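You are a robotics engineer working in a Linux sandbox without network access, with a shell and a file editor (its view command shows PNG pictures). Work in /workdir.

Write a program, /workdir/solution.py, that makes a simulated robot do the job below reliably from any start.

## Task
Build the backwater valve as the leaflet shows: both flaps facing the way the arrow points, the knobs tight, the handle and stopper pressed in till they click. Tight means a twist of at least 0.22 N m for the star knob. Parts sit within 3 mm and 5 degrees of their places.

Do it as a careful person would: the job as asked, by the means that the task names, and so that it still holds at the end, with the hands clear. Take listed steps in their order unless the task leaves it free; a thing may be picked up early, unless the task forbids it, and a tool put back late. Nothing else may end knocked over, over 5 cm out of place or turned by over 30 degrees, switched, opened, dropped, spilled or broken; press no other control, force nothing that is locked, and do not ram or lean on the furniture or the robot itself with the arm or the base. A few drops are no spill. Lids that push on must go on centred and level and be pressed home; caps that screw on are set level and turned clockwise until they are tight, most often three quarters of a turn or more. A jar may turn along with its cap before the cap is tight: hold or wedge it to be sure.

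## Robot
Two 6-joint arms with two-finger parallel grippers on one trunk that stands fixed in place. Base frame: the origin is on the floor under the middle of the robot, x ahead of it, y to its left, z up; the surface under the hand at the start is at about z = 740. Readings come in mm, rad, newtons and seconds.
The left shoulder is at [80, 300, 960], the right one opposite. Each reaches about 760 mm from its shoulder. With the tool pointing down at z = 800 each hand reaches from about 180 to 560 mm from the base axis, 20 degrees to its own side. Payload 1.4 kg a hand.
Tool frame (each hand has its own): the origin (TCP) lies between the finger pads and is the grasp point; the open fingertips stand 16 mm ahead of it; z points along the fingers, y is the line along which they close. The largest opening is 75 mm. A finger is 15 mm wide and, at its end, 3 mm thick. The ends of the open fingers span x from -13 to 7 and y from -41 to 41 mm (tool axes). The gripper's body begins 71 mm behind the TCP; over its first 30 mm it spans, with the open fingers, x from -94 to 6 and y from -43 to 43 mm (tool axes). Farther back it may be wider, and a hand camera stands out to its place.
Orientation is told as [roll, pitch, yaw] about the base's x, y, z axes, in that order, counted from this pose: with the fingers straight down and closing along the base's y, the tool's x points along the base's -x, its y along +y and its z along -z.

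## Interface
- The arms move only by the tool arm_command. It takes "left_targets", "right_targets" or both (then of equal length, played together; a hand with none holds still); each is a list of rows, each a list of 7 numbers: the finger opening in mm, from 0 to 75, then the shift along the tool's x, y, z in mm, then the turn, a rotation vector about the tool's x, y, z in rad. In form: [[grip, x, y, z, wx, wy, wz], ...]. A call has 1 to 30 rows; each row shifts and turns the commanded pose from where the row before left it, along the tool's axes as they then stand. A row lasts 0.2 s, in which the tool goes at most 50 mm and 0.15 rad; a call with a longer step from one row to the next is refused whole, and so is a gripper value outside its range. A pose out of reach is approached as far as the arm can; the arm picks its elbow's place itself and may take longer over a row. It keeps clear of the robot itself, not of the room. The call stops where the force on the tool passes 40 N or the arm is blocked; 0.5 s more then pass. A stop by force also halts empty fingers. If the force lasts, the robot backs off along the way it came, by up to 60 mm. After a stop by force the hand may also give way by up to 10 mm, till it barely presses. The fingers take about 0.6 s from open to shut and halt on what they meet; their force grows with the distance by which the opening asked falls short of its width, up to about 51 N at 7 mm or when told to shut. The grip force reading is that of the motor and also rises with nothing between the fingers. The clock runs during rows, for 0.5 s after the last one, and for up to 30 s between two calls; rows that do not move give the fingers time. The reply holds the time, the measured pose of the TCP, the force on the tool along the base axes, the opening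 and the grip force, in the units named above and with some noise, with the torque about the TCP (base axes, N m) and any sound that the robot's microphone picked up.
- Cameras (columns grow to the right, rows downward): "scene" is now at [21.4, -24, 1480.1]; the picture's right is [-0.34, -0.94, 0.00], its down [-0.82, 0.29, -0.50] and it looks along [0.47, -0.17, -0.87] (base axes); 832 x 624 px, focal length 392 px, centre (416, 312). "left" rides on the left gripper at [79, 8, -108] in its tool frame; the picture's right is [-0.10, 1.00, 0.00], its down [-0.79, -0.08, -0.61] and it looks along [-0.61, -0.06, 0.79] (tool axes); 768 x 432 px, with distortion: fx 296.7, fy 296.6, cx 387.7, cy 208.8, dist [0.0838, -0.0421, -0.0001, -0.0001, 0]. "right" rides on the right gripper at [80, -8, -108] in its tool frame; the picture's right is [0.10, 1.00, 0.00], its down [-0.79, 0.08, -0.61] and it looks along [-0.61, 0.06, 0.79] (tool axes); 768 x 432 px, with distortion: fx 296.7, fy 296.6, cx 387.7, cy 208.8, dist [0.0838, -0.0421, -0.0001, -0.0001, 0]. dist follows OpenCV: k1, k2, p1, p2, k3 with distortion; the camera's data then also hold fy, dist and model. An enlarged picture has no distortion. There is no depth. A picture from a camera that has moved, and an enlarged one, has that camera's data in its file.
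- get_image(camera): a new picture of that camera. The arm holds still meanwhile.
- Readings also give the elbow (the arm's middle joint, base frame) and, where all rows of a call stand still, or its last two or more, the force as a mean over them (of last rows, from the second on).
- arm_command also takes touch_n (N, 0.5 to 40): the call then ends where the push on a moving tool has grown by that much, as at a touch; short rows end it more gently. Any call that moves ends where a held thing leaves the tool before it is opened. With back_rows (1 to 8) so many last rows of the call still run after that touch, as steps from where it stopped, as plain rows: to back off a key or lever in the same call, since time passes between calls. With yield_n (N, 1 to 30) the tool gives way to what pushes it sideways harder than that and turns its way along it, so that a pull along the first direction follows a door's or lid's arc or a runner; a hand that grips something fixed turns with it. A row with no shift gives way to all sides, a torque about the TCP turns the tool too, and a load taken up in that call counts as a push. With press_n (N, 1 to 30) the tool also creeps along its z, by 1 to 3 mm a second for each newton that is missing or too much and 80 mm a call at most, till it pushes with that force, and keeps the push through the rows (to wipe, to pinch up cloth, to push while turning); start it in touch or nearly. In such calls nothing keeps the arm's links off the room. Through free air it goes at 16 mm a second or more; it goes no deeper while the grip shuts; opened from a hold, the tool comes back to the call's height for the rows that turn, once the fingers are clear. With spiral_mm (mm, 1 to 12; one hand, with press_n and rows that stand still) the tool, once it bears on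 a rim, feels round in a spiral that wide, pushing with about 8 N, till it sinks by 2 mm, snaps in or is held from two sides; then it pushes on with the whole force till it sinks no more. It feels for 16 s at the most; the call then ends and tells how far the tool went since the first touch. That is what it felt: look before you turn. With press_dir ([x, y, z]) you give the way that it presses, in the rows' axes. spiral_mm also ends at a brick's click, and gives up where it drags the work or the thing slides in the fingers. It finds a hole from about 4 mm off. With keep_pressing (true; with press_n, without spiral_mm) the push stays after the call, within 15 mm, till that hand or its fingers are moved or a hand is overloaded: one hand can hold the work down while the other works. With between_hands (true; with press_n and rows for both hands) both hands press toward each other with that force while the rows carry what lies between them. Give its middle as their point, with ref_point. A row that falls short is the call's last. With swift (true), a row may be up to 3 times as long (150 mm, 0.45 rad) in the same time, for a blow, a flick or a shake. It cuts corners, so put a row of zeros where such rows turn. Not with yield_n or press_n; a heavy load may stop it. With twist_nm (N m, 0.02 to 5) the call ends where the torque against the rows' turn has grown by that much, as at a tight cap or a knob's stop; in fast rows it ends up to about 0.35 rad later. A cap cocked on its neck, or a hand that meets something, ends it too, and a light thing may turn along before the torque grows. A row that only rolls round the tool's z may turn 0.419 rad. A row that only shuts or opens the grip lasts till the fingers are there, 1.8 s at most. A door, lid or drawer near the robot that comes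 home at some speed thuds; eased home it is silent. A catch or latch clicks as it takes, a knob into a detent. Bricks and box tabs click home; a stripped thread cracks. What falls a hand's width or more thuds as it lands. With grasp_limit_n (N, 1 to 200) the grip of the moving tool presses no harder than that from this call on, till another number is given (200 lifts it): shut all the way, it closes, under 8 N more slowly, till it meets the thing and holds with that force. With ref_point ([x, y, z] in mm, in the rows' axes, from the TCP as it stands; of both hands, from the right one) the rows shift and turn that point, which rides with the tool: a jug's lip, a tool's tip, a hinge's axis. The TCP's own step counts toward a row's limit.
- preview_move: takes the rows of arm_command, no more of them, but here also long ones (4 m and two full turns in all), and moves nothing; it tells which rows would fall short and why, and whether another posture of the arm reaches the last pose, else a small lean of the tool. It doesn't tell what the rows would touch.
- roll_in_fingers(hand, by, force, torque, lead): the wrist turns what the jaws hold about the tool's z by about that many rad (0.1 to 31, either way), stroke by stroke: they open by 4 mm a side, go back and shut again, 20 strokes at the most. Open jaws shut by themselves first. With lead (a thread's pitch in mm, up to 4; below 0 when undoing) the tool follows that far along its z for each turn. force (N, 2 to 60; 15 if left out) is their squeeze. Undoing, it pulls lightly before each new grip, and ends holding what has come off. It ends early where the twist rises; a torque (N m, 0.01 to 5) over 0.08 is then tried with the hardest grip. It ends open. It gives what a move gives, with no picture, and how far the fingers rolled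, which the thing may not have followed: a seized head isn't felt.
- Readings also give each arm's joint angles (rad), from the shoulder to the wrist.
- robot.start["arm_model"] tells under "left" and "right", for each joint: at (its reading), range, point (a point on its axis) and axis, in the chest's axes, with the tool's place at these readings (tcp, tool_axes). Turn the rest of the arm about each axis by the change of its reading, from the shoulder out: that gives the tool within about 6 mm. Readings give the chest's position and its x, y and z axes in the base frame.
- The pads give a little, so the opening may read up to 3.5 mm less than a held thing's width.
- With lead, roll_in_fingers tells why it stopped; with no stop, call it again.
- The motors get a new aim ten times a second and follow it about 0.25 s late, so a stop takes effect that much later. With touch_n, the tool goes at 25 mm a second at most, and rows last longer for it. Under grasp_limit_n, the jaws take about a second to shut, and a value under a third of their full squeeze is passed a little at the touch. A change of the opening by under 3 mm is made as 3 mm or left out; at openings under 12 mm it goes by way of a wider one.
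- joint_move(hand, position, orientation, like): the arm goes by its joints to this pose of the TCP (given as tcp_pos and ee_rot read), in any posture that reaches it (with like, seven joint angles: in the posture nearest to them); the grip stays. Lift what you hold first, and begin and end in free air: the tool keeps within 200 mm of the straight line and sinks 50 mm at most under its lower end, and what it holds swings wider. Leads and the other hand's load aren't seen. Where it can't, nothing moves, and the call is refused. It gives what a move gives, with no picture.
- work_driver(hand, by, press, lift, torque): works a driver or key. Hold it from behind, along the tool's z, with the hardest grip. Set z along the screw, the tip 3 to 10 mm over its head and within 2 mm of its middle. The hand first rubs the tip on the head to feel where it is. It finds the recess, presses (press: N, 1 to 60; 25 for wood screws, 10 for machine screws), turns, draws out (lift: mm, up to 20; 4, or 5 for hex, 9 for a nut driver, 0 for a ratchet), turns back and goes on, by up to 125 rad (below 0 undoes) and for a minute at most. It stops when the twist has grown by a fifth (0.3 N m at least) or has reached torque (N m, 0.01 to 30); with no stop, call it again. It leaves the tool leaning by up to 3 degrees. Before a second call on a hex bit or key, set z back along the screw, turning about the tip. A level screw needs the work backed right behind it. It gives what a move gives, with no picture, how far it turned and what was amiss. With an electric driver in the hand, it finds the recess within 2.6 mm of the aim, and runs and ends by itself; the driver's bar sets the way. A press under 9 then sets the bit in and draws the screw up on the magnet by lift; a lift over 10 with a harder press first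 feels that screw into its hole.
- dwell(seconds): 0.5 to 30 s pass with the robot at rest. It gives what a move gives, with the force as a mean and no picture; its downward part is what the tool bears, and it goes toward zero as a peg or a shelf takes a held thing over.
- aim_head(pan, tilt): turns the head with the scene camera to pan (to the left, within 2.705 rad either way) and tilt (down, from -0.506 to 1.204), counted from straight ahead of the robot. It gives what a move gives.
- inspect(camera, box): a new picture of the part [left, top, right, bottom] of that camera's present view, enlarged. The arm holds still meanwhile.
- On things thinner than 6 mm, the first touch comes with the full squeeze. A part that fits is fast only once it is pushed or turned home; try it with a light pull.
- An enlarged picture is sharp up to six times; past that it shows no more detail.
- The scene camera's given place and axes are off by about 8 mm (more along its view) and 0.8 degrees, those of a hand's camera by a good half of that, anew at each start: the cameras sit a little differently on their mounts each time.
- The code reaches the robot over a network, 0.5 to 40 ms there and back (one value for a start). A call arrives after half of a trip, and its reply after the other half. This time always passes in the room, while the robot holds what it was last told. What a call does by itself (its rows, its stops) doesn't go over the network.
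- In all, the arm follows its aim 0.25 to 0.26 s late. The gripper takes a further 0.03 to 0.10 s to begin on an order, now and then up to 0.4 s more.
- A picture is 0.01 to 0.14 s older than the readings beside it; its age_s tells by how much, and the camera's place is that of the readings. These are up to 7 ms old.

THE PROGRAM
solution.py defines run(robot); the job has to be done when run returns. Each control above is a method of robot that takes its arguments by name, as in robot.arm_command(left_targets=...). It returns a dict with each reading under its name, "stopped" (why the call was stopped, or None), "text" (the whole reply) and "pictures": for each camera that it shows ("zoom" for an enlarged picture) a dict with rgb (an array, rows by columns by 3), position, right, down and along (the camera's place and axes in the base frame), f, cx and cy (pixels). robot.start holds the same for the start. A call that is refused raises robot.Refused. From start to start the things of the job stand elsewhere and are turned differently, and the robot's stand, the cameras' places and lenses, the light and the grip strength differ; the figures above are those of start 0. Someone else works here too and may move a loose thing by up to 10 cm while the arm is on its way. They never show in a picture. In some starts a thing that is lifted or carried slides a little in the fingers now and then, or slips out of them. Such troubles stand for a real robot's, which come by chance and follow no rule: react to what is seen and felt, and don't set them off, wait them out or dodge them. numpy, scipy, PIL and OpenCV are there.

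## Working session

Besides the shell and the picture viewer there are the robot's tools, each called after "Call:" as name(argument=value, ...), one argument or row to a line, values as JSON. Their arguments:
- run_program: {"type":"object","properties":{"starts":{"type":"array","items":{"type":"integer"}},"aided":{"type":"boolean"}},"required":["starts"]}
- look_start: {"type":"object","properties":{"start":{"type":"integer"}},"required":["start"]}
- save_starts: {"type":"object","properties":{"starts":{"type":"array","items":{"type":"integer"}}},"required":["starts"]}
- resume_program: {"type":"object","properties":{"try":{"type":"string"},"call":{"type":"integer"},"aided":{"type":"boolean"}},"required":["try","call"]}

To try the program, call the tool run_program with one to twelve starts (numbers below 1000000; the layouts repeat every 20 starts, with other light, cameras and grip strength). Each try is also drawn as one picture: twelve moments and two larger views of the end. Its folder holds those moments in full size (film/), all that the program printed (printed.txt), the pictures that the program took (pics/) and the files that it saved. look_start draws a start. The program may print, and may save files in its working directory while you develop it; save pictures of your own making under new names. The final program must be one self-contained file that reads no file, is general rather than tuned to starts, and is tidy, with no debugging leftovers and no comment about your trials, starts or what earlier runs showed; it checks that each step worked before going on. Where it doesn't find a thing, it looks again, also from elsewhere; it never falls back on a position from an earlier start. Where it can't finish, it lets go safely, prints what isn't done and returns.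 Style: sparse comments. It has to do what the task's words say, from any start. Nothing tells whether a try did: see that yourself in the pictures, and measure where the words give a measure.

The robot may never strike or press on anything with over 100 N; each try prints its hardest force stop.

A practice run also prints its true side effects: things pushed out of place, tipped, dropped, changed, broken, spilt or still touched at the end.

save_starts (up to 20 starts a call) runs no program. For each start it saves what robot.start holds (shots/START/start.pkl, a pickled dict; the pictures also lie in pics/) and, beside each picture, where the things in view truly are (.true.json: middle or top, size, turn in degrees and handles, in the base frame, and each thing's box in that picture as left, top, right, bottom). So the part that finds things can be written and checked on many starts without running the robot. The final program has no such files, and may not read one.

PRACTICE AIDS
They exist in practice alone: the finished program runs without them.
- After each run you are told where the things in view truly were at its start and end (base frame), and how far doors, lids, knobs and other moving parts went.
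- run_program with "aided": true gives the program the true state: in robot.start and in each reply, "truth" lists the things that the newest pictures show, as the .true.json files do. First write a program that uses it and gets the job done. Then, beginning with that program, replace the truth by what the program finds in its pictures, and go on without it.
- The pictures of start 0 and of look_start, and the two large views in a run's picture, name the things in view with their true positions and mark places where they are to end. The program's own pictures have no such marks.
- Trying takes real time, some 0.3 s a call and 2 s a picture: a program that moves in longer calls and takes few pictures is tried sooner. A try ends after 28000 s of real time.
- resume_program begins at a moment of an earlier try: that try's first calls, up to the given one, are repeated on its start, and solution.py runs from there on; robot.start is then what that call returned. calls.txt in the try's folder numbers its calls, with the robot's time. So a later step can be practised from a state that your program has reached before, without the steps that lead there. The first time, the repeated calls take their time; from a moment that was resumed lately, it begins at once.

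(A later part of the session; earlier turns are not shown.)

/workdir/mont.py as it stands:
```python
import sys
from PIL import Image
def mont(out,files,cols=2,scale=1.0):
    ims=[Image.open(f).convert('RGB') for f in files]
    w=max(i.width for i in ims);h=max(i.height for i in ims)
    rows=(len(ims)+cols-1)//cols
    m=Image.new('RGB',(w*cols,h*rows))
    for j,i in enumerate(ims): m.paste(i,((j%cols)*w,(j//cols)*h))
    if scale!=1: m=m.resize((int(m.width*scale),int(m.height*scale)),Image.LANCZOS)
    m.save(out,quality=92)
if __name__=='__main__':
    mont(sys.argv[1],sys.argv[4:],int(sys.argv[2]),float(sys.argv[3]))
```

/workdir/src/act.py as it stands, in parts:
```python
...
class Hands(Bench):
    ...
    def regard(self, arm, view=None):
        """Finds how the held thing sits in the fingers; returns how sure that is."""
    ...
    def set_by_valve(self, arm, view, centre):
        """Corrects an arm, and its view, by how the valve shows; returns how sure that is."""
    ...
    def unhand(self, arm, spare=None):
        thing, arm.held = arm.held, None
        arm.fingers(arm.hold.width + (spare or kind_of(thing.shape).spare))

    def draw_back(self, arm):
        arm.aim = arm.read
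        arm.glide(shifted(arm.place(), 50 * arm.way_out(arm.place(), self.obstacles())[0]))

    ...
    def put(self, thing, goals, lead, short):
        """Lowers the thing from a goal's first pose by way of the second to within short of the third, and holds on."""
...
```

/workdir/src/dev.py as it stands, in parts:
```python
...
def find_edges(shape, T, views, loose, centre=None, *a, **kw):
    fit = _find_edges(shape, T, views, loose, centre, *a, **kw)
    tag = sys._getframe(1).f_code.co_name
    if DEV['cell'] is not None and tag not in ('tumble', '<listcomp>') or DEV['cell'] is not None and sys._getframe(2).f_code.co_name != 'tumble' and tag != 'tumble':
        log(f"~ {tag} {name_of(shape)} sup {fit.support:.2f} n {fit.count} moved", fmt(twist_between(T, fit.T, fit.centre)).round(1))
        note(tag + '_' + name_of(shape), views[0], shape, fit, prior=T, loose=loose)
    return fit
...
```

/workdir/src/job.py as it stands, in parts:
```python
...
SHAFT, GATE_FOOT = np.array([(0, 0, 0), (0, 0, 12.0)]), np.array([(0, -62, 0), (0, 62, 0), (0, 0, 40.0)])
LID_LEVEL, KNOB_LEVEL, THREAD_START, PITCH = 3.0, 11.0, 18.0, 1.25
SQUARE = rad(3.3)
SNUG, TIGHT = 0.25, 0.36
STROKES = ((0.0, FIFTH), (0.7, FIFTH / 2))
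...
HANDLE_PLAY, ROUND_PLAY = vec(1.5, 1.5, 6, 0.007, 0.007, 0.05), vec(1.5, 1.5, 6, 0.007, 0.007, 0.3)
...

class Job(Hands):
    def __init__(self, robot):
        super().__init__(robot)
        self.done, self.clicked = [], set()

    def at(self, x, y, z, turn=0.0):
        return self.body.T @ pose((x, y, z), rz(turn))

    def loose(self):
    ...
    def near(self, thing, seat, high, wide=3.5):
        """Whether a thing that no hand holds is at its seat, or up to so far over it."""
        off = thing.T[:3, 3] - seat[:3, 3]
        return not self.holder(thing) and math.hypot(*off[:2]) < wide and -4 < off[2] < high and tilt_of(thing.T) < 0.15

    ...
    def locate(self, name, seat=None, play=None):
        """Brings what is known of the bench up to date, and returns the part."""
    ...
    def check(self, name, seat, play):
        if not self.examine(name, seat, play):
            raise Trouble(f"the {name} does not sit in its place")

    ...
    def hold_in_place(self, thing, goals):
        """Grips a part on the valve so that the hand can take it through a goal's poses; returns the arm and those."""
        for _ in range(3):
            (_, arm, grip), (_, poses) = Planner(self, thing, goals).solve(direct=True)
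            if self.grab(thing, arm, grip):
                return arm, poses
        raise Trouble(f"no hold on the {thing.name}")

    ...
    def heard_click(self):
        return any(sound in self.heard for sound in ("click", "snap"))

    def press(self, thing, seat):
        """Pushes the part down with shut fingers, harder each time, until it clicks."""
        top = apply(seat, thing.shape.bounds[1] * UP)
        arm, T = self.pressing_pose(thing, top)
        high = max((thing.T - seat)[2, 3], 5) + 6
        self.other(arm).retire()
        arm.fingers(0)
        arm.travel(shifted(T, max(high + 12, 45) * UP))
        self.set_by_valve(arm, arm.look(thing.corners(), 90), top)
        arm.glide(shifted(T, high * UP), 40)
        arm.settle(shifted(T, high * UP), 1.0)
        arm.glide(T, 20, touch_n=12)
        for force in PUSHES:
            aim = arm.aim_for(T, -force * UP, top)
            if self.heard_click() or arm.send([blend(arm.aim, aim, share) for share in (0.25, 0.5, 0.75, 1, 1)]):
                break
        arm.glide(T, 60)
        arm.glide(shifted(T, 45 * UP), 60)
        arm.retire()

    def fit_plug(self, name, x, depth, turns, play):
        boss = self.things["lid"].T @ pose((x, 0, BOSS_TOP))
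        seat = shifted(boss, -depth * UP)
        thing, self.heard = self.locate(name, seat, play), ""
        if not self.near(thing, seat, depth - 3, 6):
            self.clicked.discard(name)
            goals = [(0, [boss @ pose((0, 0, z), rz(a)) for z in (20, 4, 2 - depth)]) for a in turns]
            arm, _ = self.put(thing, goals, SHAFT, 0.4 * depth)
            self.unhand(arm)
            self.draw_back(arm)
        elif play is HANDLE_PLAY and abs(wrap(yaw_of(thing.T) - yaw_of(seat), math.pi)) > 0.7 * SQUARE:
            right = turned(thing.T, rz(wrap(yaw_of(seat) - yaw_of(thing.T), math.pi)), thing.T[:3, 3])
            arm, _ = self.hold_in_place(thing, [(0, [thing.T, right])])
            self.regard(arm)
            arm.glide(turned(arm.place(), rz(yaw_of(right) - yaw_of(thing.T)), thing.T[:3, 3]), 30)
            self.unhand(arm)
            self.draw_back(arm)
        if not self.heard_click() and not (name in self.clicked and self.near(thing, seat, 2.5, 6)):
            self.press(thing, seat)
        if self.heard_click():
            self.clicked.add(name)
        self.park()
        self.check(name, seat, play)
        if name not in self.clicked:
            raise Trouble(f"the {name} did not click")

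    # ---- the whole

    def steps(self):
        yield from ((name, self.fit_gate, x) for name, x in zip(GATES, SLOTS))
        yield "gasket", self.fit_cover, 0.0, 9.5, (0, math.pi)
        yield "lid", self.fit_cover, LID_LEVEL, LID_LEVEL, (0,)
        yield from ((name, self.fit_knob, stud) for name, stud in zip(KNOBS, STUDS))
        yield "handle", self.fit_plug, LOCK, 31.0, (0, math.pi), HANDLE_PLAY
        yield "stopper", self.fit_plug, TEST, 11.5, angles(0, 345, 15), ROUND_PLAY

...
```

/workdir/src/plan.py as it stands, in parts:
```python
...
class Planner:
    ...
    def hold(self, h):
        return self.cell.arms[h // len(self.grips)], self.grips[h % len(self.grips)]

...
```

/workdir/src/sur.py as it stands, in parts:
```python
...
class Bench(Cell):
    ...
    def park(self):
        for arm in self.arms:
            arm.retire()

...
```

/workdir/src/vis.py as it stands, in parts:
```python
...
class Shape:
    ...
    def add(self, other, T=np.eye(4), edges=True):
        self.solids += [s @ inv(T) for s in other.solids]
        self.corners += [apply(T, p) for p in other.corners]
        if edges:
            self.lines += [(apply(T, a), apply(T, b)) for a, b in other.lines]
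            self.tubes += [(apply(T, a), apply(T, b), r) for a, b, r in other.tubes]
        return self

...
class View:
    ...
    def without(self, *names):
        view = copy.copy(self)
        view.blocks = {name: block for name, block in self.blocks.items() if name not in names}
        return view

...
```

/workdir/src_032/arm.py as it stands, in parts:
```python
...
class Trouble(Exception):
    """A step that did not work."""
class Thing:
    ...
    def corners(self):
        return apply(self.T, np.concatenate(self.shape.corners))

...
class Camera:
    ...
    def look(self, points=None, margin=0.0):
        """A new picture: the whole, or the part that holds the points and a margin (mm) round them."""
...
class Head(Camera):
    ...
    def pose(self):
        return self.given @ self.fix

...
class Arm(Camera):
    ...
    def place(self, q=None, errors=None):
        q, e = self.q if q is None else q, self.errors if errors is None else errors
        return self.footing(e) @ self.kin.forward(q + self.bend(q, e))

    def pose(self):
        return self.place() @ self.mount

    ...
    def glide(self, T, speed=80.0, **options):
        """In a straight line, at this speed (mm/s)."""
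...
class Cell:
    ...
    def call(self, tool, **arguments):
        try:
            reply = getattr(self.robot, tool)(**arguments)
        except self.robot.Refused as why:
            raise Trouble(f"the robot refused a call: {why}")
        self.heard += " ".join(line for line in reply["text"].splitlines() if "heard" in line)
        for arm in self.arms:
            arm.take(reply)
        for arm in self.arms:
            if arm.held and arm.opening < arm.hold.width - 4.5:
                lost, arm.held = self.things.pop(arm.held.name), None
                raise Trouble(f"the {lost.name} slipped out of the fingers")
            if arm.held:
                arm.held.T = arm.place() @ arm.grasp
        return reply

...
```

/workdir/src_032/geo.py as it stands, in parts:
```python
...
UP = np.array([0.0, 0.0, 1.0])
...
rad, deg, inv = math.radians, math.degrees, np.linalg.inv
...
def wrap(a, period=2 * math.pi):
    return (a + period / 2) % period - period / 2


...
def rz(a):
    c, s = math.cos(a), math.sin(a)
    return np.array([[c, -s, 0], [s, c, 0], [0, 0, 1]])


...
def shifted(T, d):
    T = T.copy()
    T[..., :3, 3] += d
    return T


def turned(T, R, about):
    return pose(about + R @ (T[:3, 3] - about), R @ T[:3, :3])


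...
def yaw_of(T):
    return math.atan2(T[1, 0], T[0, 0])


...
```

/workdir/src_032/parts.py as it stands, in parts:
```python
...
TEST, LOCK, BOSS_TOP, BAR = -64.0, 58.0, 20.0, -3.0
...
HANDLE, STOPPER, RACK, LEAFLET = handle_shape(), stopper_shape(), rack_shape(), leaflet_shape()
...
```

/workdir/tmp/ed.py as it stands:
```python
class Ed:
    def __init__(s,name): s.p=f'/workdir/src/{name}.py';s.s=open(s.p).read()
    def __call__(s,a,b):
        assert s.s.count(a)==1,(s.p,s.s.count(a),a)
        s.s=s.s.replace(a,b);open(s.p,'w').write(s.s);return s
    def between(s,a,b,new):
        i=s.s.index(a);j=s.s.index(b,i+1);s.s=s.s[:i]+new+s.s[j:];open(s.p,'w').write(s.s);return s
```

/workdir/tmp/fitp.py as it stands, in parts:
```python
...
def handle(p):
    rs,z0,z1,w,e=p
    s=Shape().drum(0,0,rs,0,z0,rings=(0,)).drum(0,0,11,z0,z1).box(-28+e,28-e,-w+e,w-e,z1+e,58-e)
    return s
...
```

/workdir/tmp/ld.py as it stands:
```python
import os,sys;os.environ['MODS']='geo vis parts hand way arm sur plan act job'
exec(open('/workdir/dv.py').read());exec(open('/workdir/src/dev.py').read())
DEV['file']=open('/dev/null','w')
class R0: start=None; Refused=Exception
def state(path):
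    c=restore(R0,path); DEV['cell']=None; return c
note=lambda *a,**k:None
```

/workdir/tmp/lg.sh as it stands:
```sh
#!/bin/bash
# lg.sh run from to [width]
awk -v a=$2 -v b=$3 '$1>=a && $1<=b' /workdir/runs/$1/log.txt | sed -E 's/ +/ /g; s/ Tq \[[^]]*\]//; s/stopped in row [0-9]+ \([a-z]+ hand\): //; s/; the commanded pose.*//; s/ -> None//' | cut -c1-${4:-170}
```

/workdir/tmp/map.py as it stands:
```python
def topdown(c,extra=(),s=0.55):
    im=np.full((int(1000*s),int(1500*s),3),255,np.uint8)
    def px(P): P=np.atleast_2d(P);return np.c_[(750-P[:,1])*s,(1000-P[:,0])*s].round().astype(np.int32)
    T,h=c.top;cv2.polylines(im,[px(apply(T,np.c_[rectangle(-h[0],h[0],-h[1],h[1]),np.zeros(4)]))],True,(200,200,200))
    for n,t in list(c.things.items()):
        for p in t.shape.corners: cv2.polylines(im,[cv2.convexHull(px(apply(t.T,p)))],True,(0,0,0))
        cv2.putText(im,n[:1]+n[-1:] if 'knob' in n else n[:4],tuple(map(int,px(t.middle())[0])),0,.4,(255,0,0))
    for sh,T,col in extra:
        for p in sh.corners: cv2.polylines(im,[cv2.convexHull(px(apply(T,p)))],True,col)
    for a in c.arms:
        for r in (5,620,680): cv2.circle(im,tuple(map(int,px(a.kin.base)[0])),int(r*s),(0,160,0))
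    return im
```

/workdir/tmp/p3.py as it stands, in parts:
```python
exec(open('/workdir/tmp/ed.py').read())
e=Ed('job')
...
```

```bash
cd /workdir && for r in runs/034*; do echo "== $r: $(cat $r/printed.txt | tail -1 | cut -c1-250)"; grep -E "DROP (LANDED|[a-z])" $r/log.txt | sed -E 's/ +/ /g; s/DROP //; s/^ ?([0-9]+) [0-9]+s/\1/' | cut -c1-130 | paste - - | sed -E 's/\t[0-9]+ LANDED/ ->/' ; done; cat tmp/fmap.py | head -40
```

```text
== runs/034_start1: steel gate ok2; black gate FAILED after 2 (ress on the black gate); gasket ok0; lid FAILED after 0 (g the lid to its place); handle FAILED after 2 (he handle to its place); stopper FAILED after 2 (e stopper to its place)
79 steel gate row 22/49 at <-301.9,-120.0,-89.7 y-148 t45> [455. 166. 848.] -> [([465.0, 149.0, 767.0], [-241.0, -106.0, -123.0], 110.0, 88)]
105 steel gate row 29/44 at <-276.7,-195.0,-39.4 y101 t120> [427. 211. 821.] -> [([409.0, 207.0, 764.0], [-299.0, -162.0, -126.0], 179.0, 90)]
209 black gate row 5/17 at <-229.5,-161.1,-49.6 y-169 t104> [424. 199. 827.]	211 did not come off
216 LANDED [([388.0, -298.0, 1049.0], [206.0, -184.0, 159.0], 88.0, 151)]	233 black gate row 21/62 at <-217.5,118.6,76.1 y-18 t81> [680. 189. 978.]
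239 LANDED [([643.0, 182.0, 775.0], [-274.0, 72.0, -115.0], -80.0, 68)]	426 handle row 18/19 at <394.6,-81.3,-118.1 y-20 t9> [ 495. -488. 800.]
432 LANDED [([523.0, -486.0, 752.0], [394.0, -49.0, -138.0], -98.0, 99)]	455 handle row 7/36 at <372.2,-80.2,-99.1 y154 t101> [ 517. -477. 785.]
461 LANDED [([502.0, -470.0, 752.0], [378.0, -70.0, -138.0], -145.0, 99)]	613 stopper row 5/40 at <459.0,-157.6,-115.2 y-45 t3> [ 415. -550. 790.]
619 LANDED [([432.0, -600.0, 756.0], [508.0, -140.0, -134.0], -78.0, 180)]	639 stopper row 15/54 at <479.0,-139.9,-87.1 y-7 t171> [ 431. -569. 788.]
645 LANDED [([367.0, -457.0, 756.0], [365.0, -205.0, -134.0], -41.0, 180)]	
== runs/034_start12: steel gate FAILED after 1 (ress on the steel gate); black gate ok0; gasket ok0; lid ok0; handle ok2; stopper ok2
100 steel gate row 26/38 at <-143.7,53.6,139.1 y9 t12> [ 616. 56. 1093.] -> [([875.0, 4.0, 748.0], [-98.0, 302.0, -142.0], 13.0, 88)]
315 handle row 3/30 at <123.2,-126.0,-77.6 y9 t97> [ 418. -219. 809.] -> [([349.0, -227.0, 752.0], [136.0, -223.0, -138.0], -81.0, 99)]
343 handle row 5/27 at <107.7,-212.1,-84.2 y-166 t92> [ 388. -192. 805.] -> [([442.0, -170.0, 752.0], [78.0, -130.0, -138.0], -81.0, 99)]
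445 stopper row 22/37 at <177.6,18.0,22.2 y14 t12> [ 591. -267. 927.] -> [([575.0, -439.0, 757.0], [347.0, 4.0, -133.0], -44.0, 106)]
472 stopper row 5/76 at <303.2,0.7,-91.4 y-3 t99> [ 566. -409. 796.] -> [([545.0, -452.0, 757.0], [360.0, -26.0, -133.0], -41.0, 106)]
== runs/034_start15: steel gate ok0; black gate ok2; gasket ok0; lid ok0; handle FAILED after 2 (s not sit in its place); stopper FAILED after 2 (topper was not gripped)
125 black gate row 19/47 at <-69.5,165.7,-84.2 y-67 t20> [ 560. -512. 868.] -> [([634.0, -544.0, 748.0], [-110.0, 258.0, -142.0], 167.0, 88)]
174 black gate row 6/40 at <-111.3,163.6,-87.7 y-56 t83> [ 633. -478. 812.] -> [([630.0, -465.0, 751.0], [-162.0, 199.0, -139.0], -102.0, 89)]
371 handle row 20/21 at <367.3,-111.1,-98.5 y-126 t98> [ 63. -610. 788.] -> []
402 handle row 12/50 at <223.9,-44.6,-113.2 y72 t64> [ 160. -573. 789.] -> []
671 stopper row 7/43 at <387.1,-85.8,-116.8 y-32 t3> [ 39. -647. 788.] -> []
702 stopper row 11/52 at <318.4,87.8,-100.1 y-125 t102> [ 204. -708. 787.] -> [([189.0, -651.0, 756.0], [283.0, 23.0, -134.0], 121.0, 180)]
== runs/034_start2: steel gate ok2; black gate FAILED after 1 (ack gate was not found); gasket ok0; lid ok0; handle ok2; stopper FAILED after 1 ( stopper was not found)
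73 steel gate row 27/47 at <-265.2,-91.9,-63.7 y-23 t38> [508. 210. 878.] -> [([506.0, 199.0, 764.0], [-236.0, -59.0, -126.0], -180.0, 94)]
145 steel gate row 13/28 at <-306.1,-177.4,-76.1 y-75 t94> [428. 218. 807.] -> [([429.0, 219.0, 762.0], [-257.0, -136.0, -128.0], -11.0, 83)]
260 black gate row 18/19 at <-6.2,-176.8,-85.2 y-99 t16> [375. -19. 867.] -> [([360.0, 87.0, 8.0], [-125.0, -206.0, -882.0], -58.0, 88)]
752 handle row 5/27 at <203.5,-57.1,-70.5 y-9 t97> [ 484. -236. 816.] -> [([466.0, -264.0, 752.0], [227.0, -104.0, -138.0], -19.0, 99)]
784 handle row 4/53 at <266.0,-102.4,-82.6 y-117 t94> [ 481. -277. 805.] -> [([510.0, -226.0, 752.0], [189.0, -59.0, -138.0], -27.0, 99)]
924 stopper row 8/23 at <34.6,-159.3,-56.9 y-21 t15> [412. -74. 848.] -> [([-172.0, -364.0, 17.0], [320.0, -743.0, -873.0], -160.0, 63)]
== runs/034_start4: steel gate ok2; black gate FAILED after 1 (ress on the black gate); gasket ok0; lid ok0; handle FAILED after 2 (he handle to its place); stopper ok2
86 steel gate row 12/41 at <-278.8,-10.7,-91.9 y-79 t10> [225. 573. 863.] -> [([236.0, 647.0, 774.0], [-318.0, 58.0, -116.0], -132.0, 64)]
129 steel gate row 26/59 at <-101.8,138.7,-25.8 y-97 t65> [501. 577. 894.] -> [([524.0, 574.0, 765.0], [-60.0, 206.0, -125.0], 109.0, 90)]
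230 black gate row 29/63 at <-119.1,187.8,-93.5 y146 t15> [466. 588. 860.] -> [([563.0, 506.0, 763.0], [15.0, 184.0, -127.0], -111.0, 99)]
448 handle row 5/74 at <304.5,-197.9,-74.4 y-95 t101> [487. 52. 810.] -> [([487.0, 32.0, 759.0], [290.0, -209.0, -131.0], -160.0, 58)]
482 handle row 21/63 at <167.4,162.7,-22.9 y-49 t75> [631. 376. 875.] -> [([668.0, 448.0, 769.0], [131.0, 215.0, -121.0], 132.0, 180)]
598 stopper row 5/34 at <373.8,-143.2,-115.4 y-43 t6> [595. 21. 790.] -> [([593.0, 14.0, 786.0], [379.0, -149.0, -104.0], -178.0, 7)]
630 stopper row 30/40 at <242.9,-150.3,-48.8 y-96 t99> [484. 118. 839.] -> [([431.0, 54.0, 757.0], [235.0, -233.0, -133.0], -125.0, 63)]
== runs/034_start9: steel gate ok2; black gate ok2; gasket ok0; lid ok0; handle ok2; stopper FAILED after 1 ( stopper was not found)
77 steel gate row 14/57 at <-365.2,22.4,-98.8 y-124 t20> [609. 262. 853.] -> [([639.0, 261.0, 774.0], [-356.0, 71.0, -116.0], 174.0, 64)]
107 steel gate row 11/27 at <-315.5,-112.8,-104.6 y-112 t54> [505. 213. 826.] -> [([518.0, 213.0, 767.0], [-306.0, -50.0, -123.0], 131.0, 87)]
207 black gate row 23/53 at <-335.8,-121.2,-84.6 y-132 t62> [471. 193. 839.] -> [([483.0, 189.0, 764.0], [-282.0, -84.0, -126.0], -84.0, 90)]
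235 black gate row 19/46 at <-295.6,-184.0,-70.2 y128 t99> [448. 209. 812.] -> [([450.0, 209.0, 767.0], [-301.0, -118.0, -123.0], -175.0, 88)]
414 handle row 16/47 at <361.7,-147.9,-88.5 y-141 t82> [ 433. -434. 805.] -> [([516.0, -354.0, 752.0], [261.0, -45.0, -138.0], 157.0, 99)]
440 handle row 23/47 at <258.7,-45.2,-119.3 y130 t45> [ 526. -369. 791.] -> [([581.0, -389.0, 769.0], [295.0, 21.0, -121.0], -154.0, 180)]
543 stopper row 22/26 at <-43.8,-11.9,54.3 y-3 t2> [553. -49. 960.] -> [([463.0, 38.0, 16.0], [-130.0, -103.0, -874.0], -119.0, 180)]
exec(open('/workdir/tmp/ld.py').read()); exec(open('/workdir/tmp/map.py').read())
import glob
ims=[]
for f in sys.argv[1:]:
    u=Un(open(f'tmp/found_{f}.pkl','rb')); u.robot=R0; d=u.load(); c,name=d['cell'],d['name']
    t=[c.things[name]]
    im=topdown(c,[(x.shape,x.T,(0,0,255)) for x in t],0.42)[20:330,40:590].copy(); cv2.putText(im,f,(5,300),0,.6,(0,0,0)); ims.append(im)
    print(f,[(x.name,x.middle().round().tolist(),round(deg(tilt_of(x.T))),'x.z',round(x.T[2,0],2)) for x in t])
while len(ims)%3: ims.append(255+0*ims[0])
cv2.imwrite('tmp/a.png',np.vstack([np.hstack(ims[i:i+3]) for i in range(0,len(ims),3)]))
```

```bash
cd /workdir && tmp/lg.sh 034_start1 343 375 170 | grep -v -E "clear_off|recover|review|travel \[" | head -40; sed -n 1,110p src/vis.py; ls runs/034_start1/state_*
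```

```text
 343 790s R glide <388.6,26.5,-100.0 y-176 t127> 50 | at [ 384.9 23.1 -109.1] lag [-3.6 3.6 -8.9] open 15.7 F [ 3. -1. -5.] 
 344 791s R settle <388.6,26.5,-100.0 y-176 t127> 4 tries=2 -> 3.40 | at [386.7 29. -97.5] lag [1.2 0.9 1.2] open 15.7 F [-2. -0. -2.] 
 345 791s ~ regard LID sup 0.74 n 495 moved [-0.3 0.4 0. -0.2 -0.2 -0.5]
 345 791s ~ regard LID sup 0.74 n 499 moved [-0. 0.4 0. -0.2 -0.2 -0.6]
 345 791s PLAN lid 0.0 cpu 0.0: put <0.0,0.0,3.0 y0 t0>
 346 798s STOPPED the held thing left the tool
 346 798s TEXT the held thing left the tool
 346 798s TROUBLE in travel : the lid slipped out of the fingers
 346 798s TROUBLE in put : the lid slipped out of the fingers
 347 799s R fingers 14.00 | at [81.8 7.3 63.9] lag [-0.2 -0.1 0.3] open 14.1 F [-0. -0. 0.] 
 348 804s locate lid <0.0,0.0,3.0 y0 t0> [1.5 1.5 6. 0.02 0.02 0.01]
 348 804s examine lid <0.0,0.0,3.0 y0 t0> [1.5 1.5 6. 0.02 0.02 0.01]
 349 804s ~ examine LID sup 0.38 n 1260 moved [-1.5 -0.1 -9.1 1.1 0.9 0.1]
 351 812s ~ set_by_valve shape sup 0.80 n 643 moved [ 0.2 0.2 -0.2 -0.1 -0.1 -0. ]
 352 818s ~ examine LID sup 0.35 n 558 moved [-1. 0.5 -5.5 0.5 2.3 -0.2]
 354 824s ~ set_by_valve shape sup 0.73 n 852 moved [ 0.3 1.3 -1.1 0. 0. 0.2]
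 355 830s ~ examine LID sup 0.43 n 479 moved [ 1.3 -2. -10.5 0.7 0.5 0.3]
 355 830s `examine -> False 
 355 830s scan scene (leaflet knob 1 knob 2 knob 3 knob 4 handle stopper block)
 356 830s rummage lid scene .
 357 830s ~ way LID sup 0.37 n 497 share [0.79 1. ] <242.1,163.5,-150.2 y145 t0>
 357 830s guesses LID . -> (fit0.42/147) 
 357 830s confirm lid LID scene fit0.42/147
 358 830s ~ way LID sup 0.42 n 894 share [0.79 1. ] <239.9,160.2,-149.6 y-35 t2>
 358 830s search (lid gasket steel gate black gate knob 1 knob 2 knob 3 knob 4)
 358 830s uncover
 358 830s `uncover -> False 
 358 830s peer
 359 843s scan right
 360 843s rummage lid right .
 360 843s guesses LID . -> () 
 360 843s `peer -> True 
 360 843s peer
 362 852s scan left
 363 852s rummage lid left .
 364 852s ~ way LID sup 0.50 n 106 share [0.47 1. ] <263.2,154.6,-150.2 y146 t0>
 364 852s guesses LID . -> (fit0.49/104) 
 364 852s confirm lid LID left fit0.49/104
 365 852s ~ way LID sup 0.47 n 298 share [0.47 1. ] <264.2,156.2,-150.2 y145 t0>
 365 852s `peer -> True cpu 5.4


# ---------------------------------------------------------------- shapes

class Shape:
    """A thing as convex solids (for sight lines and clearance) and the edges that a camera can see on it."""

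    def __init__(self):
        self.solids, self.corners, self.lines, self.tubes = [], [], [], []

    def hull(self, points, frame=None):
        p = np.asarray(points, float) if frame is None else apply(frame, points)
        self.solids.append(np.unique(ConvexHull(p).equations.round(6), axis=0))
        self.corners.append(p)
        return self

    def solid(self, outline, z0, z1, frame=None):
        return self.hull([(x, y, z) for x, y in outline for z in (z0, z1)], frame)

    def path(self, points, frame=None, closed=False):
        p = np.asarray(points, float) if frame is None else apply(frame, points)
        self.lines += list(zip(p, np.roll(p, -1, 0)))[:len(p) - (not closed)]
        return self

    def loop(self, outline, z, frame=None):
        return self.path(np.c_[outline, np.full(len(outline), z)], frame, True)

    def box(self, x0, x1, y0, y1, z0, z1, edges=True):
        o = rectangle(x0, x1, y0, y1)
        if edges:
            self.loop(o, z0).loop(o, z1)
            for x, y in o:
                self.path([(x, y, z0), (x, y, z1)])
        return self.solid(o, z0, z1)

    def ring(self, x, y, r, z, frame=None):
        return self.loop(circle(x, y, r * 1.002, 40), z, frame)

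    def drum(self, x, y, r, z0, z1, frame=None, rings=(0, 1), sides=True):
        for k in rings:
            self.ring(x, y, r, (z0, z1)[k], frame)
        if sides:
            ends = np.array([(x, y, z0), (x, y, z1)], float)
            self.tubes.append((*(ends if frame is None else apply(frame, ends)), r))
        return self.solid(circle(x, y, r, 12), z0, z1, frame)

    def rounded(self, low, high, r):
        """A box with rounded edges, of which only the outline shows."""
        core = np.array(list(itertools.product(*zip(vec(*low) + r, vec(*high) - r))))
        self.tubes += [(a, b, r) for a, b in itertools.combinations(core, 2) if (a != b).sum() == 1]
        ways = [unit(vec(*way)) for way in itertools.product((0, 1), repeat=3) if any(way)]
        return self.hull([p + r * way * np.sign(p - core.mean(0)) for p in core for way in ways])

    def add(self, other, T=np.eye(4), edges=True):
        self.solids += [s @ inv(T) for s in other.solids]
        self.corners += [apply(T, p) for p in other.corners]
        if edges:
            self.lines += [(apply(T, a), apply(T, b)) for a, b in other.lines]
            self.tubes += [(apply(T, a), apply(T, b), r) for a, b, r in other.tubes]
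        return self

    def planes(self):
        return np.concatenate(self.solids), np.cumsum([0] + [len(s) for s in self.solids[:-1]])

    def cloud(self):
        """Points about a centimetre apart all over the surface."""
        points = list(self.corners)
        for p in self.corners:
            for tri in p[ConvexHull(p).simplices]:
                n = int(np.linalg.norm(tri - np.roll(tri, 1, 0), axis=1).max() / 6) + 1
                points.append(np.array([(i, j, n - i - j) for i in range(n + 1) for j in range(n + 1 - i)]) @ tri / n)
        points, corners = np.concatenate(points), sum(map(len, self.corners))
        points = points[np.union1d(np.unique(np.floor(points / 12), axis=0, return_index=True)[1], range(corners))]
        return points[self.distance(points) > -1]

    def bounds(self):
        p = np.concatenate(self.corners)
        return p.min(0), p.max(0)

    def distance(self, P):
        planes, first = self.planes
        return np.maximum.reduceat(P @ planes[:, :3].T + planes[:, 3], first, axis=1).min(1)

    def clearance(self, P, radius=0.0, within=60.0):
        low, high = self.bounds
        near = np.maximum(low - P, P - high).max(1) < within + radius
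        return min(within, (self.distance(P[near]) - (radius * np.ones(len(P)))[near]).min()) if near.any() else within

    def hides(self, P, eye, grow=-0.4):
        hidden = np.zeros(len(P), bool)
        if not self.solids:
            return hidden
        low, high = self.bounds
        rays = P - eye
        near = (np.linalg.norm(np.cross(rays, (low + high) / 2 - eye), axis=1)
                < (np.linalg.norm(high - low) / 2 + 8) * np.linalg.norm(rays, axis=1))
        planes, first = self.planes
        for some in batches(np.flatnonzero(near), 1000):
            a = P[some] @ planes[:, :3].T + (planes[:, 3] - grow)
            slope = planes[:, :3] @ eye + (planes[:, 3] - grow) - a
            slope[np.abs(slope) < 1e-9] = 1e-9
            t = -a / slope
            enter = np.maximum.reduceat(np.where(slope < 0, t, 0.0), first, axis=1)
            leave = np.minimum.reduceat(np.where(slope > 0, t, 1.0), first, axis=1)
            hidden[some] = (np.maximum(enter, 0) < np.minimum(leave, 1)).any(1)
        return hidden

runs/034_start1/state_178.pkl
runs/034_start1/state_327.pkl
runs/034_start1/state_63.pkl
```

```bash
cd /workdir && ls runs/034_start1 | grep -E "^o0(357|358|36|37|38|39)"; tmp/lg.sh 034_start1 366 420 150 | grep -E "way LID|NO PLAN|TROUBLE in (put|loc)" | head; python3 mont.py tmp/a.jpg 2 0.8 runs/034_start1/o0357_way_LID.jpg runs/034_start1/o0365_way_LID.jpg
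```

```text
o0357_way_LID.jpg
o0358_way_LID.jpg
o0364_way_LID.jpg
o0365_way_LID.jpg
o0372_way_LID.jpg
o0383_way_LID.jpg
o0387_examine_LID.jpg
o0390_set_by_valve_shape.jpg
o0392_examine_LID.jpg
o0394_set_by_valve_shape.jpg
o0395_examine_LID.jpg
o0396_review_BLOCK.jpg
o0396_review_HANDLE.jpg
o0396_review_KNOB.jpg
o0396_review_LEAFLET.jpg
o0396_review_STOPPER.jpg
o0397_way_LID.jpg
o0398_way_LID.jpg
 372 870s ~ way LID sup 0.32 n 757 share [0.95 1. ] <228.2,144.8,-150.2 y-35 t0>
 383 907s ~ way LID sup 0.72 n 74 share [0.77 1. ] <211.9,146.3,-112.6 y61 t171>
 386 923s TROUBLE in locate : the lid was not found
 397 951s ~ way LID sup 0.37 n 498 share [0.79 1. ] <242.1,163.5,-150.2 y145 t0>
 398 951s ~ way LID sup 0.42 n 895 share [0.79 1. ] <239.9,160.2,-149.6 y-35 t2>
 401 965s ~ way LID sup 0.74 n 63 share [0.32 1. ] <285.8,153.0,-150.2 y146 t0>
 402 965s ~ way LID sup 0.22 n 429 share [0.49 0.73] <206.2,132.6,-150.3 y69 t0>
 405 975s ~ way LID sup 0.82 n 236 share [0.87 1. ] <223.3,136.5,-114.3 y145 t179>
 407 989s NO PLAN lid <223.3,136.5,-114.3 y145 t179> pick 0 put 55
 407 989s TROUBLE in put : no way found to bring the lid to its place
```

View /workdir/tmp/a.jpg

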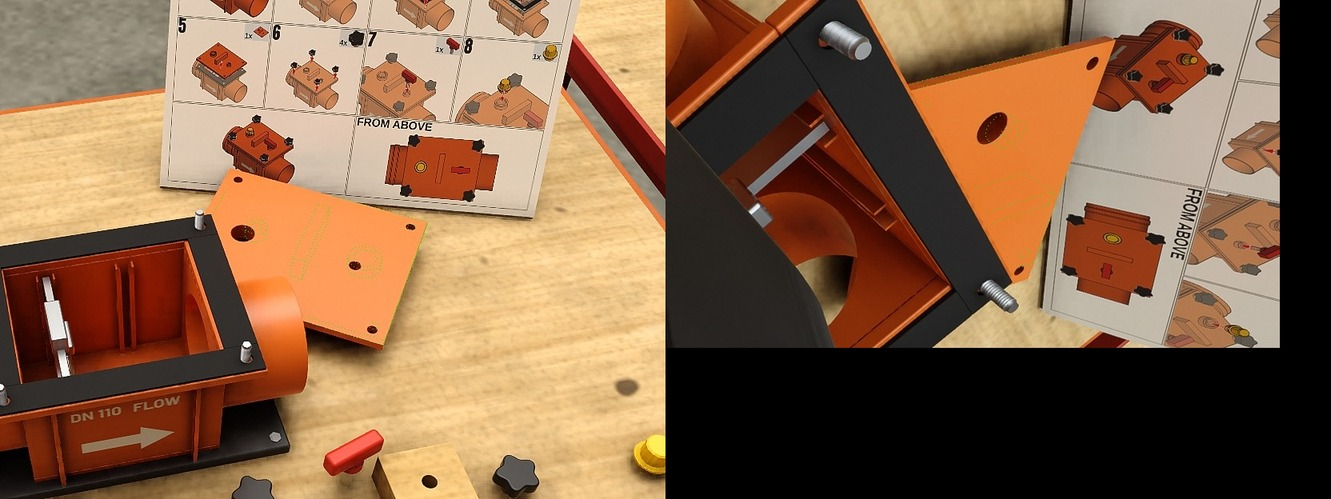

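```bash
cd /workdir && cp -r src src_034 && cat > tmp/p1.py <<'E'
exec(open('/workdir/tmp/ed.py').read())
e=Ed('job')
e('''SQUARE = rad(3.3)
''','''SQUARE, TRUE = rad(4.4), rad(2.6)  # how far a part may be turned on its seat, and the handle before it is pressed
''')
e('''        self.set_by_valve(arm, arm.look(thing.corners(), 90), top)
        arm.glide(shifted(T, high * UP), 40)
''','''        view = arm.look(thing.corners(), 90)
        self.set_by_valve(arm, view, top)
        fit = find_edges(thing.shape, thing.T, [view.without(thing.name)], HANDLE_PLAY * 1.5, spacing=3)
        if thing.shape is HANDLE and fit.support > 0.5 and abs(turn_to(seat, fit.T)) > TRUE:
            thing.T = pose(thing.T[:3, 3], fit.T[:3, :3])
            raise Trouble("the handle stands askew")
        arm.glide(shifted(T, high * UP), 40)
''')
e.between('''    def fit_plug(''','''    # ---- the whole''','''    def straighten(self, handle, seat):
        right = turned(handle.T, rz(turn_to(seat, handle.T)), handle.T[:3, 3])
        arm, _ = self.hold_in_place(handle, [(0, [handle.T, right])])
        self.regard(arm)
        arm.glide(turned(arm.place(), rz(turn_to(seat, handle.T)), handle.T[:3, 3]), 30)
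        self.unhand(arm)
        self.draw_back(arm)

    def fit_plug(self, name, x, depth, turns, play):
        boss = self.things["lid"].T @ pose((x, 0, BOSS_TOP))
        seat = shifted(boss, -depth * UP)
        thing, self.heard = self.locate(name, seat, play), ""
        if not self.near(thing, seat, depth - 3, 6):
            self.clicked.discard(name)
            goals = [(0, [boss @ pose((0, 0, z), rz(a)) for z in (20, 4, 2 - depth)]) for a in turns]
            arm, _ = self.put(thing, goals, SHAFT, 0.4 * depth)
            self.unhand(arm)
            self.draw_back(arm)
            thing.T = pose(seat[:3, 3] + 2 * UP, rz(yaw_of(thing.T)))
        elif thing.shape is HANDLE and name not in self.clicked and abs(turn_to(seat, thing.T)) > TRUE:
            self.straighten(thing, seat)
        if not self.heard_click() and name not in self.clicked:
            self.press(thing, seat)
        if self.heard_click():
            self.clicked.add(name)
        self.park()
        self.check(name, seat, play)
        if name not in self.clicked:
            raise Trouble(f"the {name} did not click")

''')
e('''LOCK, 31.0,''','''LOCK, 29.6,''')
e('''class Job(Hands):''','''def turn_to(seat, T):
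    """The least turn that brings the handle's bar in line."""
    return wrap(yaw_of(seat) - yaw_of(T), math.pi)


class Job(Hands):''')
e=Ed('arm')
e('''arm.opening < arm.hold.width - 4.5:''','''not -4.5 < arm.opening - arm.hold.width < 6:''')
E
python3 tmp/p1.py; grep -n "SQUARE" src/*.py; for r in runs/032_start45 runs/032_start51 runs/032_start56; do grep -E "~ examine (STOPPER|KNOB|LID|GASKET|GATE)" $r/log.txt | sed -E 's/ +/ /g' | cut -c1-100; done | awk '{print}' | head -40
```

```text
src/job.py:8:SQUARE, TRUE = rad(4.4), rad(2.6)  # how far a part may be turned on its seat, and the handle before it is pressed
src/job.py:70:                if level and np.linalg.norm(off[:, :2], axis=1).max() < 3 and gap(fit.T, right)[1] < SQUARE:
 77 160s ~ examine GATE sup 0.40 n 396 moved [-0. -1. 3.2 1. -0.3 0.7]
 80 171s ~ examine GATE sup 0.16 n 281 moved [ 0.1 0.5 5.4 0. -1.4 0.4]
 83 184s ~ examine GATE sup 0.19 n 569 moved [-1. 0.8 -0.3 -0.6 0.8 0.8]
 152 334s ~ examine GATE sup 0.76 n 327 moved [ 0. 1.7 -1.6 1.1 0.6 -0.4]
 155 346s ~ examine GATE sup 0.81 n 165 moved [-0.4 -0.3 1.2 -2.6 -0.1 0. ]
 158 356s ~ examine GATE sup 0.62 n 486 moved [-0.1 0.3 -0.4 0.1 -0.3 -0.4]
 219 484s ~ examine GATE sup 0.71 n 361 moved [-0.1 -0.3 -0.5 -0. 0.4 0.1]
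 373 713s ~ examine GASKET sup 0.89 n 977 moved [ 1. -0.5 -0.6 -0. -0. 0.1]
 412 773s ~ examine LID sup 0.83 n 1369 moved [ 0.1 -0.8 1.1 -0.1 0.1 -0.2]
 580 1089s ~ examine KNOB sup 0.91 n 138 moved [ 0.2 -0.5 0.4 -0.1 0.1 -21.8]
 596 1119s ~ examine KNOB sup 0.25 n 155 moved [ 0.1 1.8 0.4 -0.1 -0. 11.7]
 599 1130s ~ examine KNOB sup 0.19 n 154 moved [ 0.4 -0.7 2. 0. 0.1 28.8]
 604 1147s ~ examine KNOB sup 0.19 n 145 moved [-0.7 -0.6 -2. -0.1 -0. 0.5]
 810 1592s ~ examine KNOB sup 0.88 n 138 moved [ 0.2 0. 0.2 -0.1 0.1 -21.1]
 979 1905s ~ examine KNOB sup 0.90 n 162 moved [ 0. -0. 0.6 -0.1 0.2 -5.4]
 997 1940s ~ examine KNOB sup 0.11 n 174 moved [-0. -0.8 2.4 0. 0. -3.6]
1000 1950s ~ examine KNOB sup 0.14 n 161 moved [-0.6 1.4 6.6 0.1 -0. -4.7]
1003 1964s ~ examine KNOB sup 0.22 n 122 moved [-0.1 -2.1 4.3 0. 0. 4.8]
1184 2349s ~ examine KNOB sup 0.84 n 180 moved [-0.1 0.3 1.1 -0.1 0.2 -9.2]
1304 2570s ~ examine STOPPER sup 0.88 n 187 moved [ 0.1 0.1 0. 0. -0.1 5. ]
 122 270s ~ examine GATE sup 0.72 n 305 moved [-0.1 -0.7 -1.7 -0.6 0.7 -0.1]
 187 401s ~ examine GATE sup 0.73 n 313 moved [-0. 0.3 -0.6 -0.4 0.6 -0.2]
 232 475s ~ examine GASKET sup 0.88 n 956 moved [ 0.5 0.1 -0.7 -0. -0. 0. ]
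 272 540s ~ examine LID sup 0.82 n 1395 moved [-0.3 -1.1 1. -0.1 0.1 -0.1]
 433 849s ~ examine KNOB sup 0.90 n 136 moved [ 0.2 -0.3 0.3 -0. 0. -14.5]
 711 1289s ~ examine KNOB sup 0.89 n 134 moved [ -0.1 -0.4 0.5 -0.1 -0. -17.7]
 867 1591s ~ examine KNOB sup 0.87 n 172 moved [ -0.1 -0.1 0.6 0.1 0.3 -12.6]
1029 1899s ~ examine KNOB sup 0.87 n 172 moved [-0.1 -0. 0.8 0. 0.3 -0.9]
1154 2134s ~ examine STOPPER sup 0.89 n 180 moved [ 0. -0. 0. 0. -0.1 -5.8]
 119 256s ~ examine GATE sup 0.71 n 411 moved [-0. -0.6 -0.8 -1. 0.9 -0. ]
 180 380s ~ examine GATE sup 0.69 n 414 moved [-0.1 -0.6 -1.1 -0.2 0.7 -0.1]
 197 423s ~ examine GASKET sup 0.60 n 446 moved [ 0.3 1.8 -4.4 -0. -1.9 0. ]
 200 451s ~ examine GASKET sup 0.87 n 172 moved [-2.5 -0.7 -5. -0. -3.7 0. ]
 203 463s ~ examine GASKET sup 0.56 n 676 moved [-1.8 2.4 1.5 -1.4 0.6 -1. ]
 248 537s ~ examine GASKET sup 0.86 n 1185 moved [ 0.5 1.1 -0.6 0. -0. -0. ]
 297 607s ~ examine LID sup 0.84 n 1632 moved [-0.9 -0.3 0.8 -0.1 0.1 -0.2]
 471 927s ~ examine KNOB sup 0.89 n 182 moved [ 0.1 -0.1 0.5 -0. 0.2 -8.5]
 628 1244s ~ examine KNOB sup 0.87 n 203 moved [-0.3 0. 1. -0.1 0.1 -0.7]
 791 1555s ~ examine KNOB sup 0.84 n 229 moved [-0. -0.1 0.8 -0.1 0.4 -6.6]
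 955 1864s ~ examine KNOB sup 0.85 n 230 moved [-0.3 -0. 1.2 -0.1 0.4 -5.3]
```

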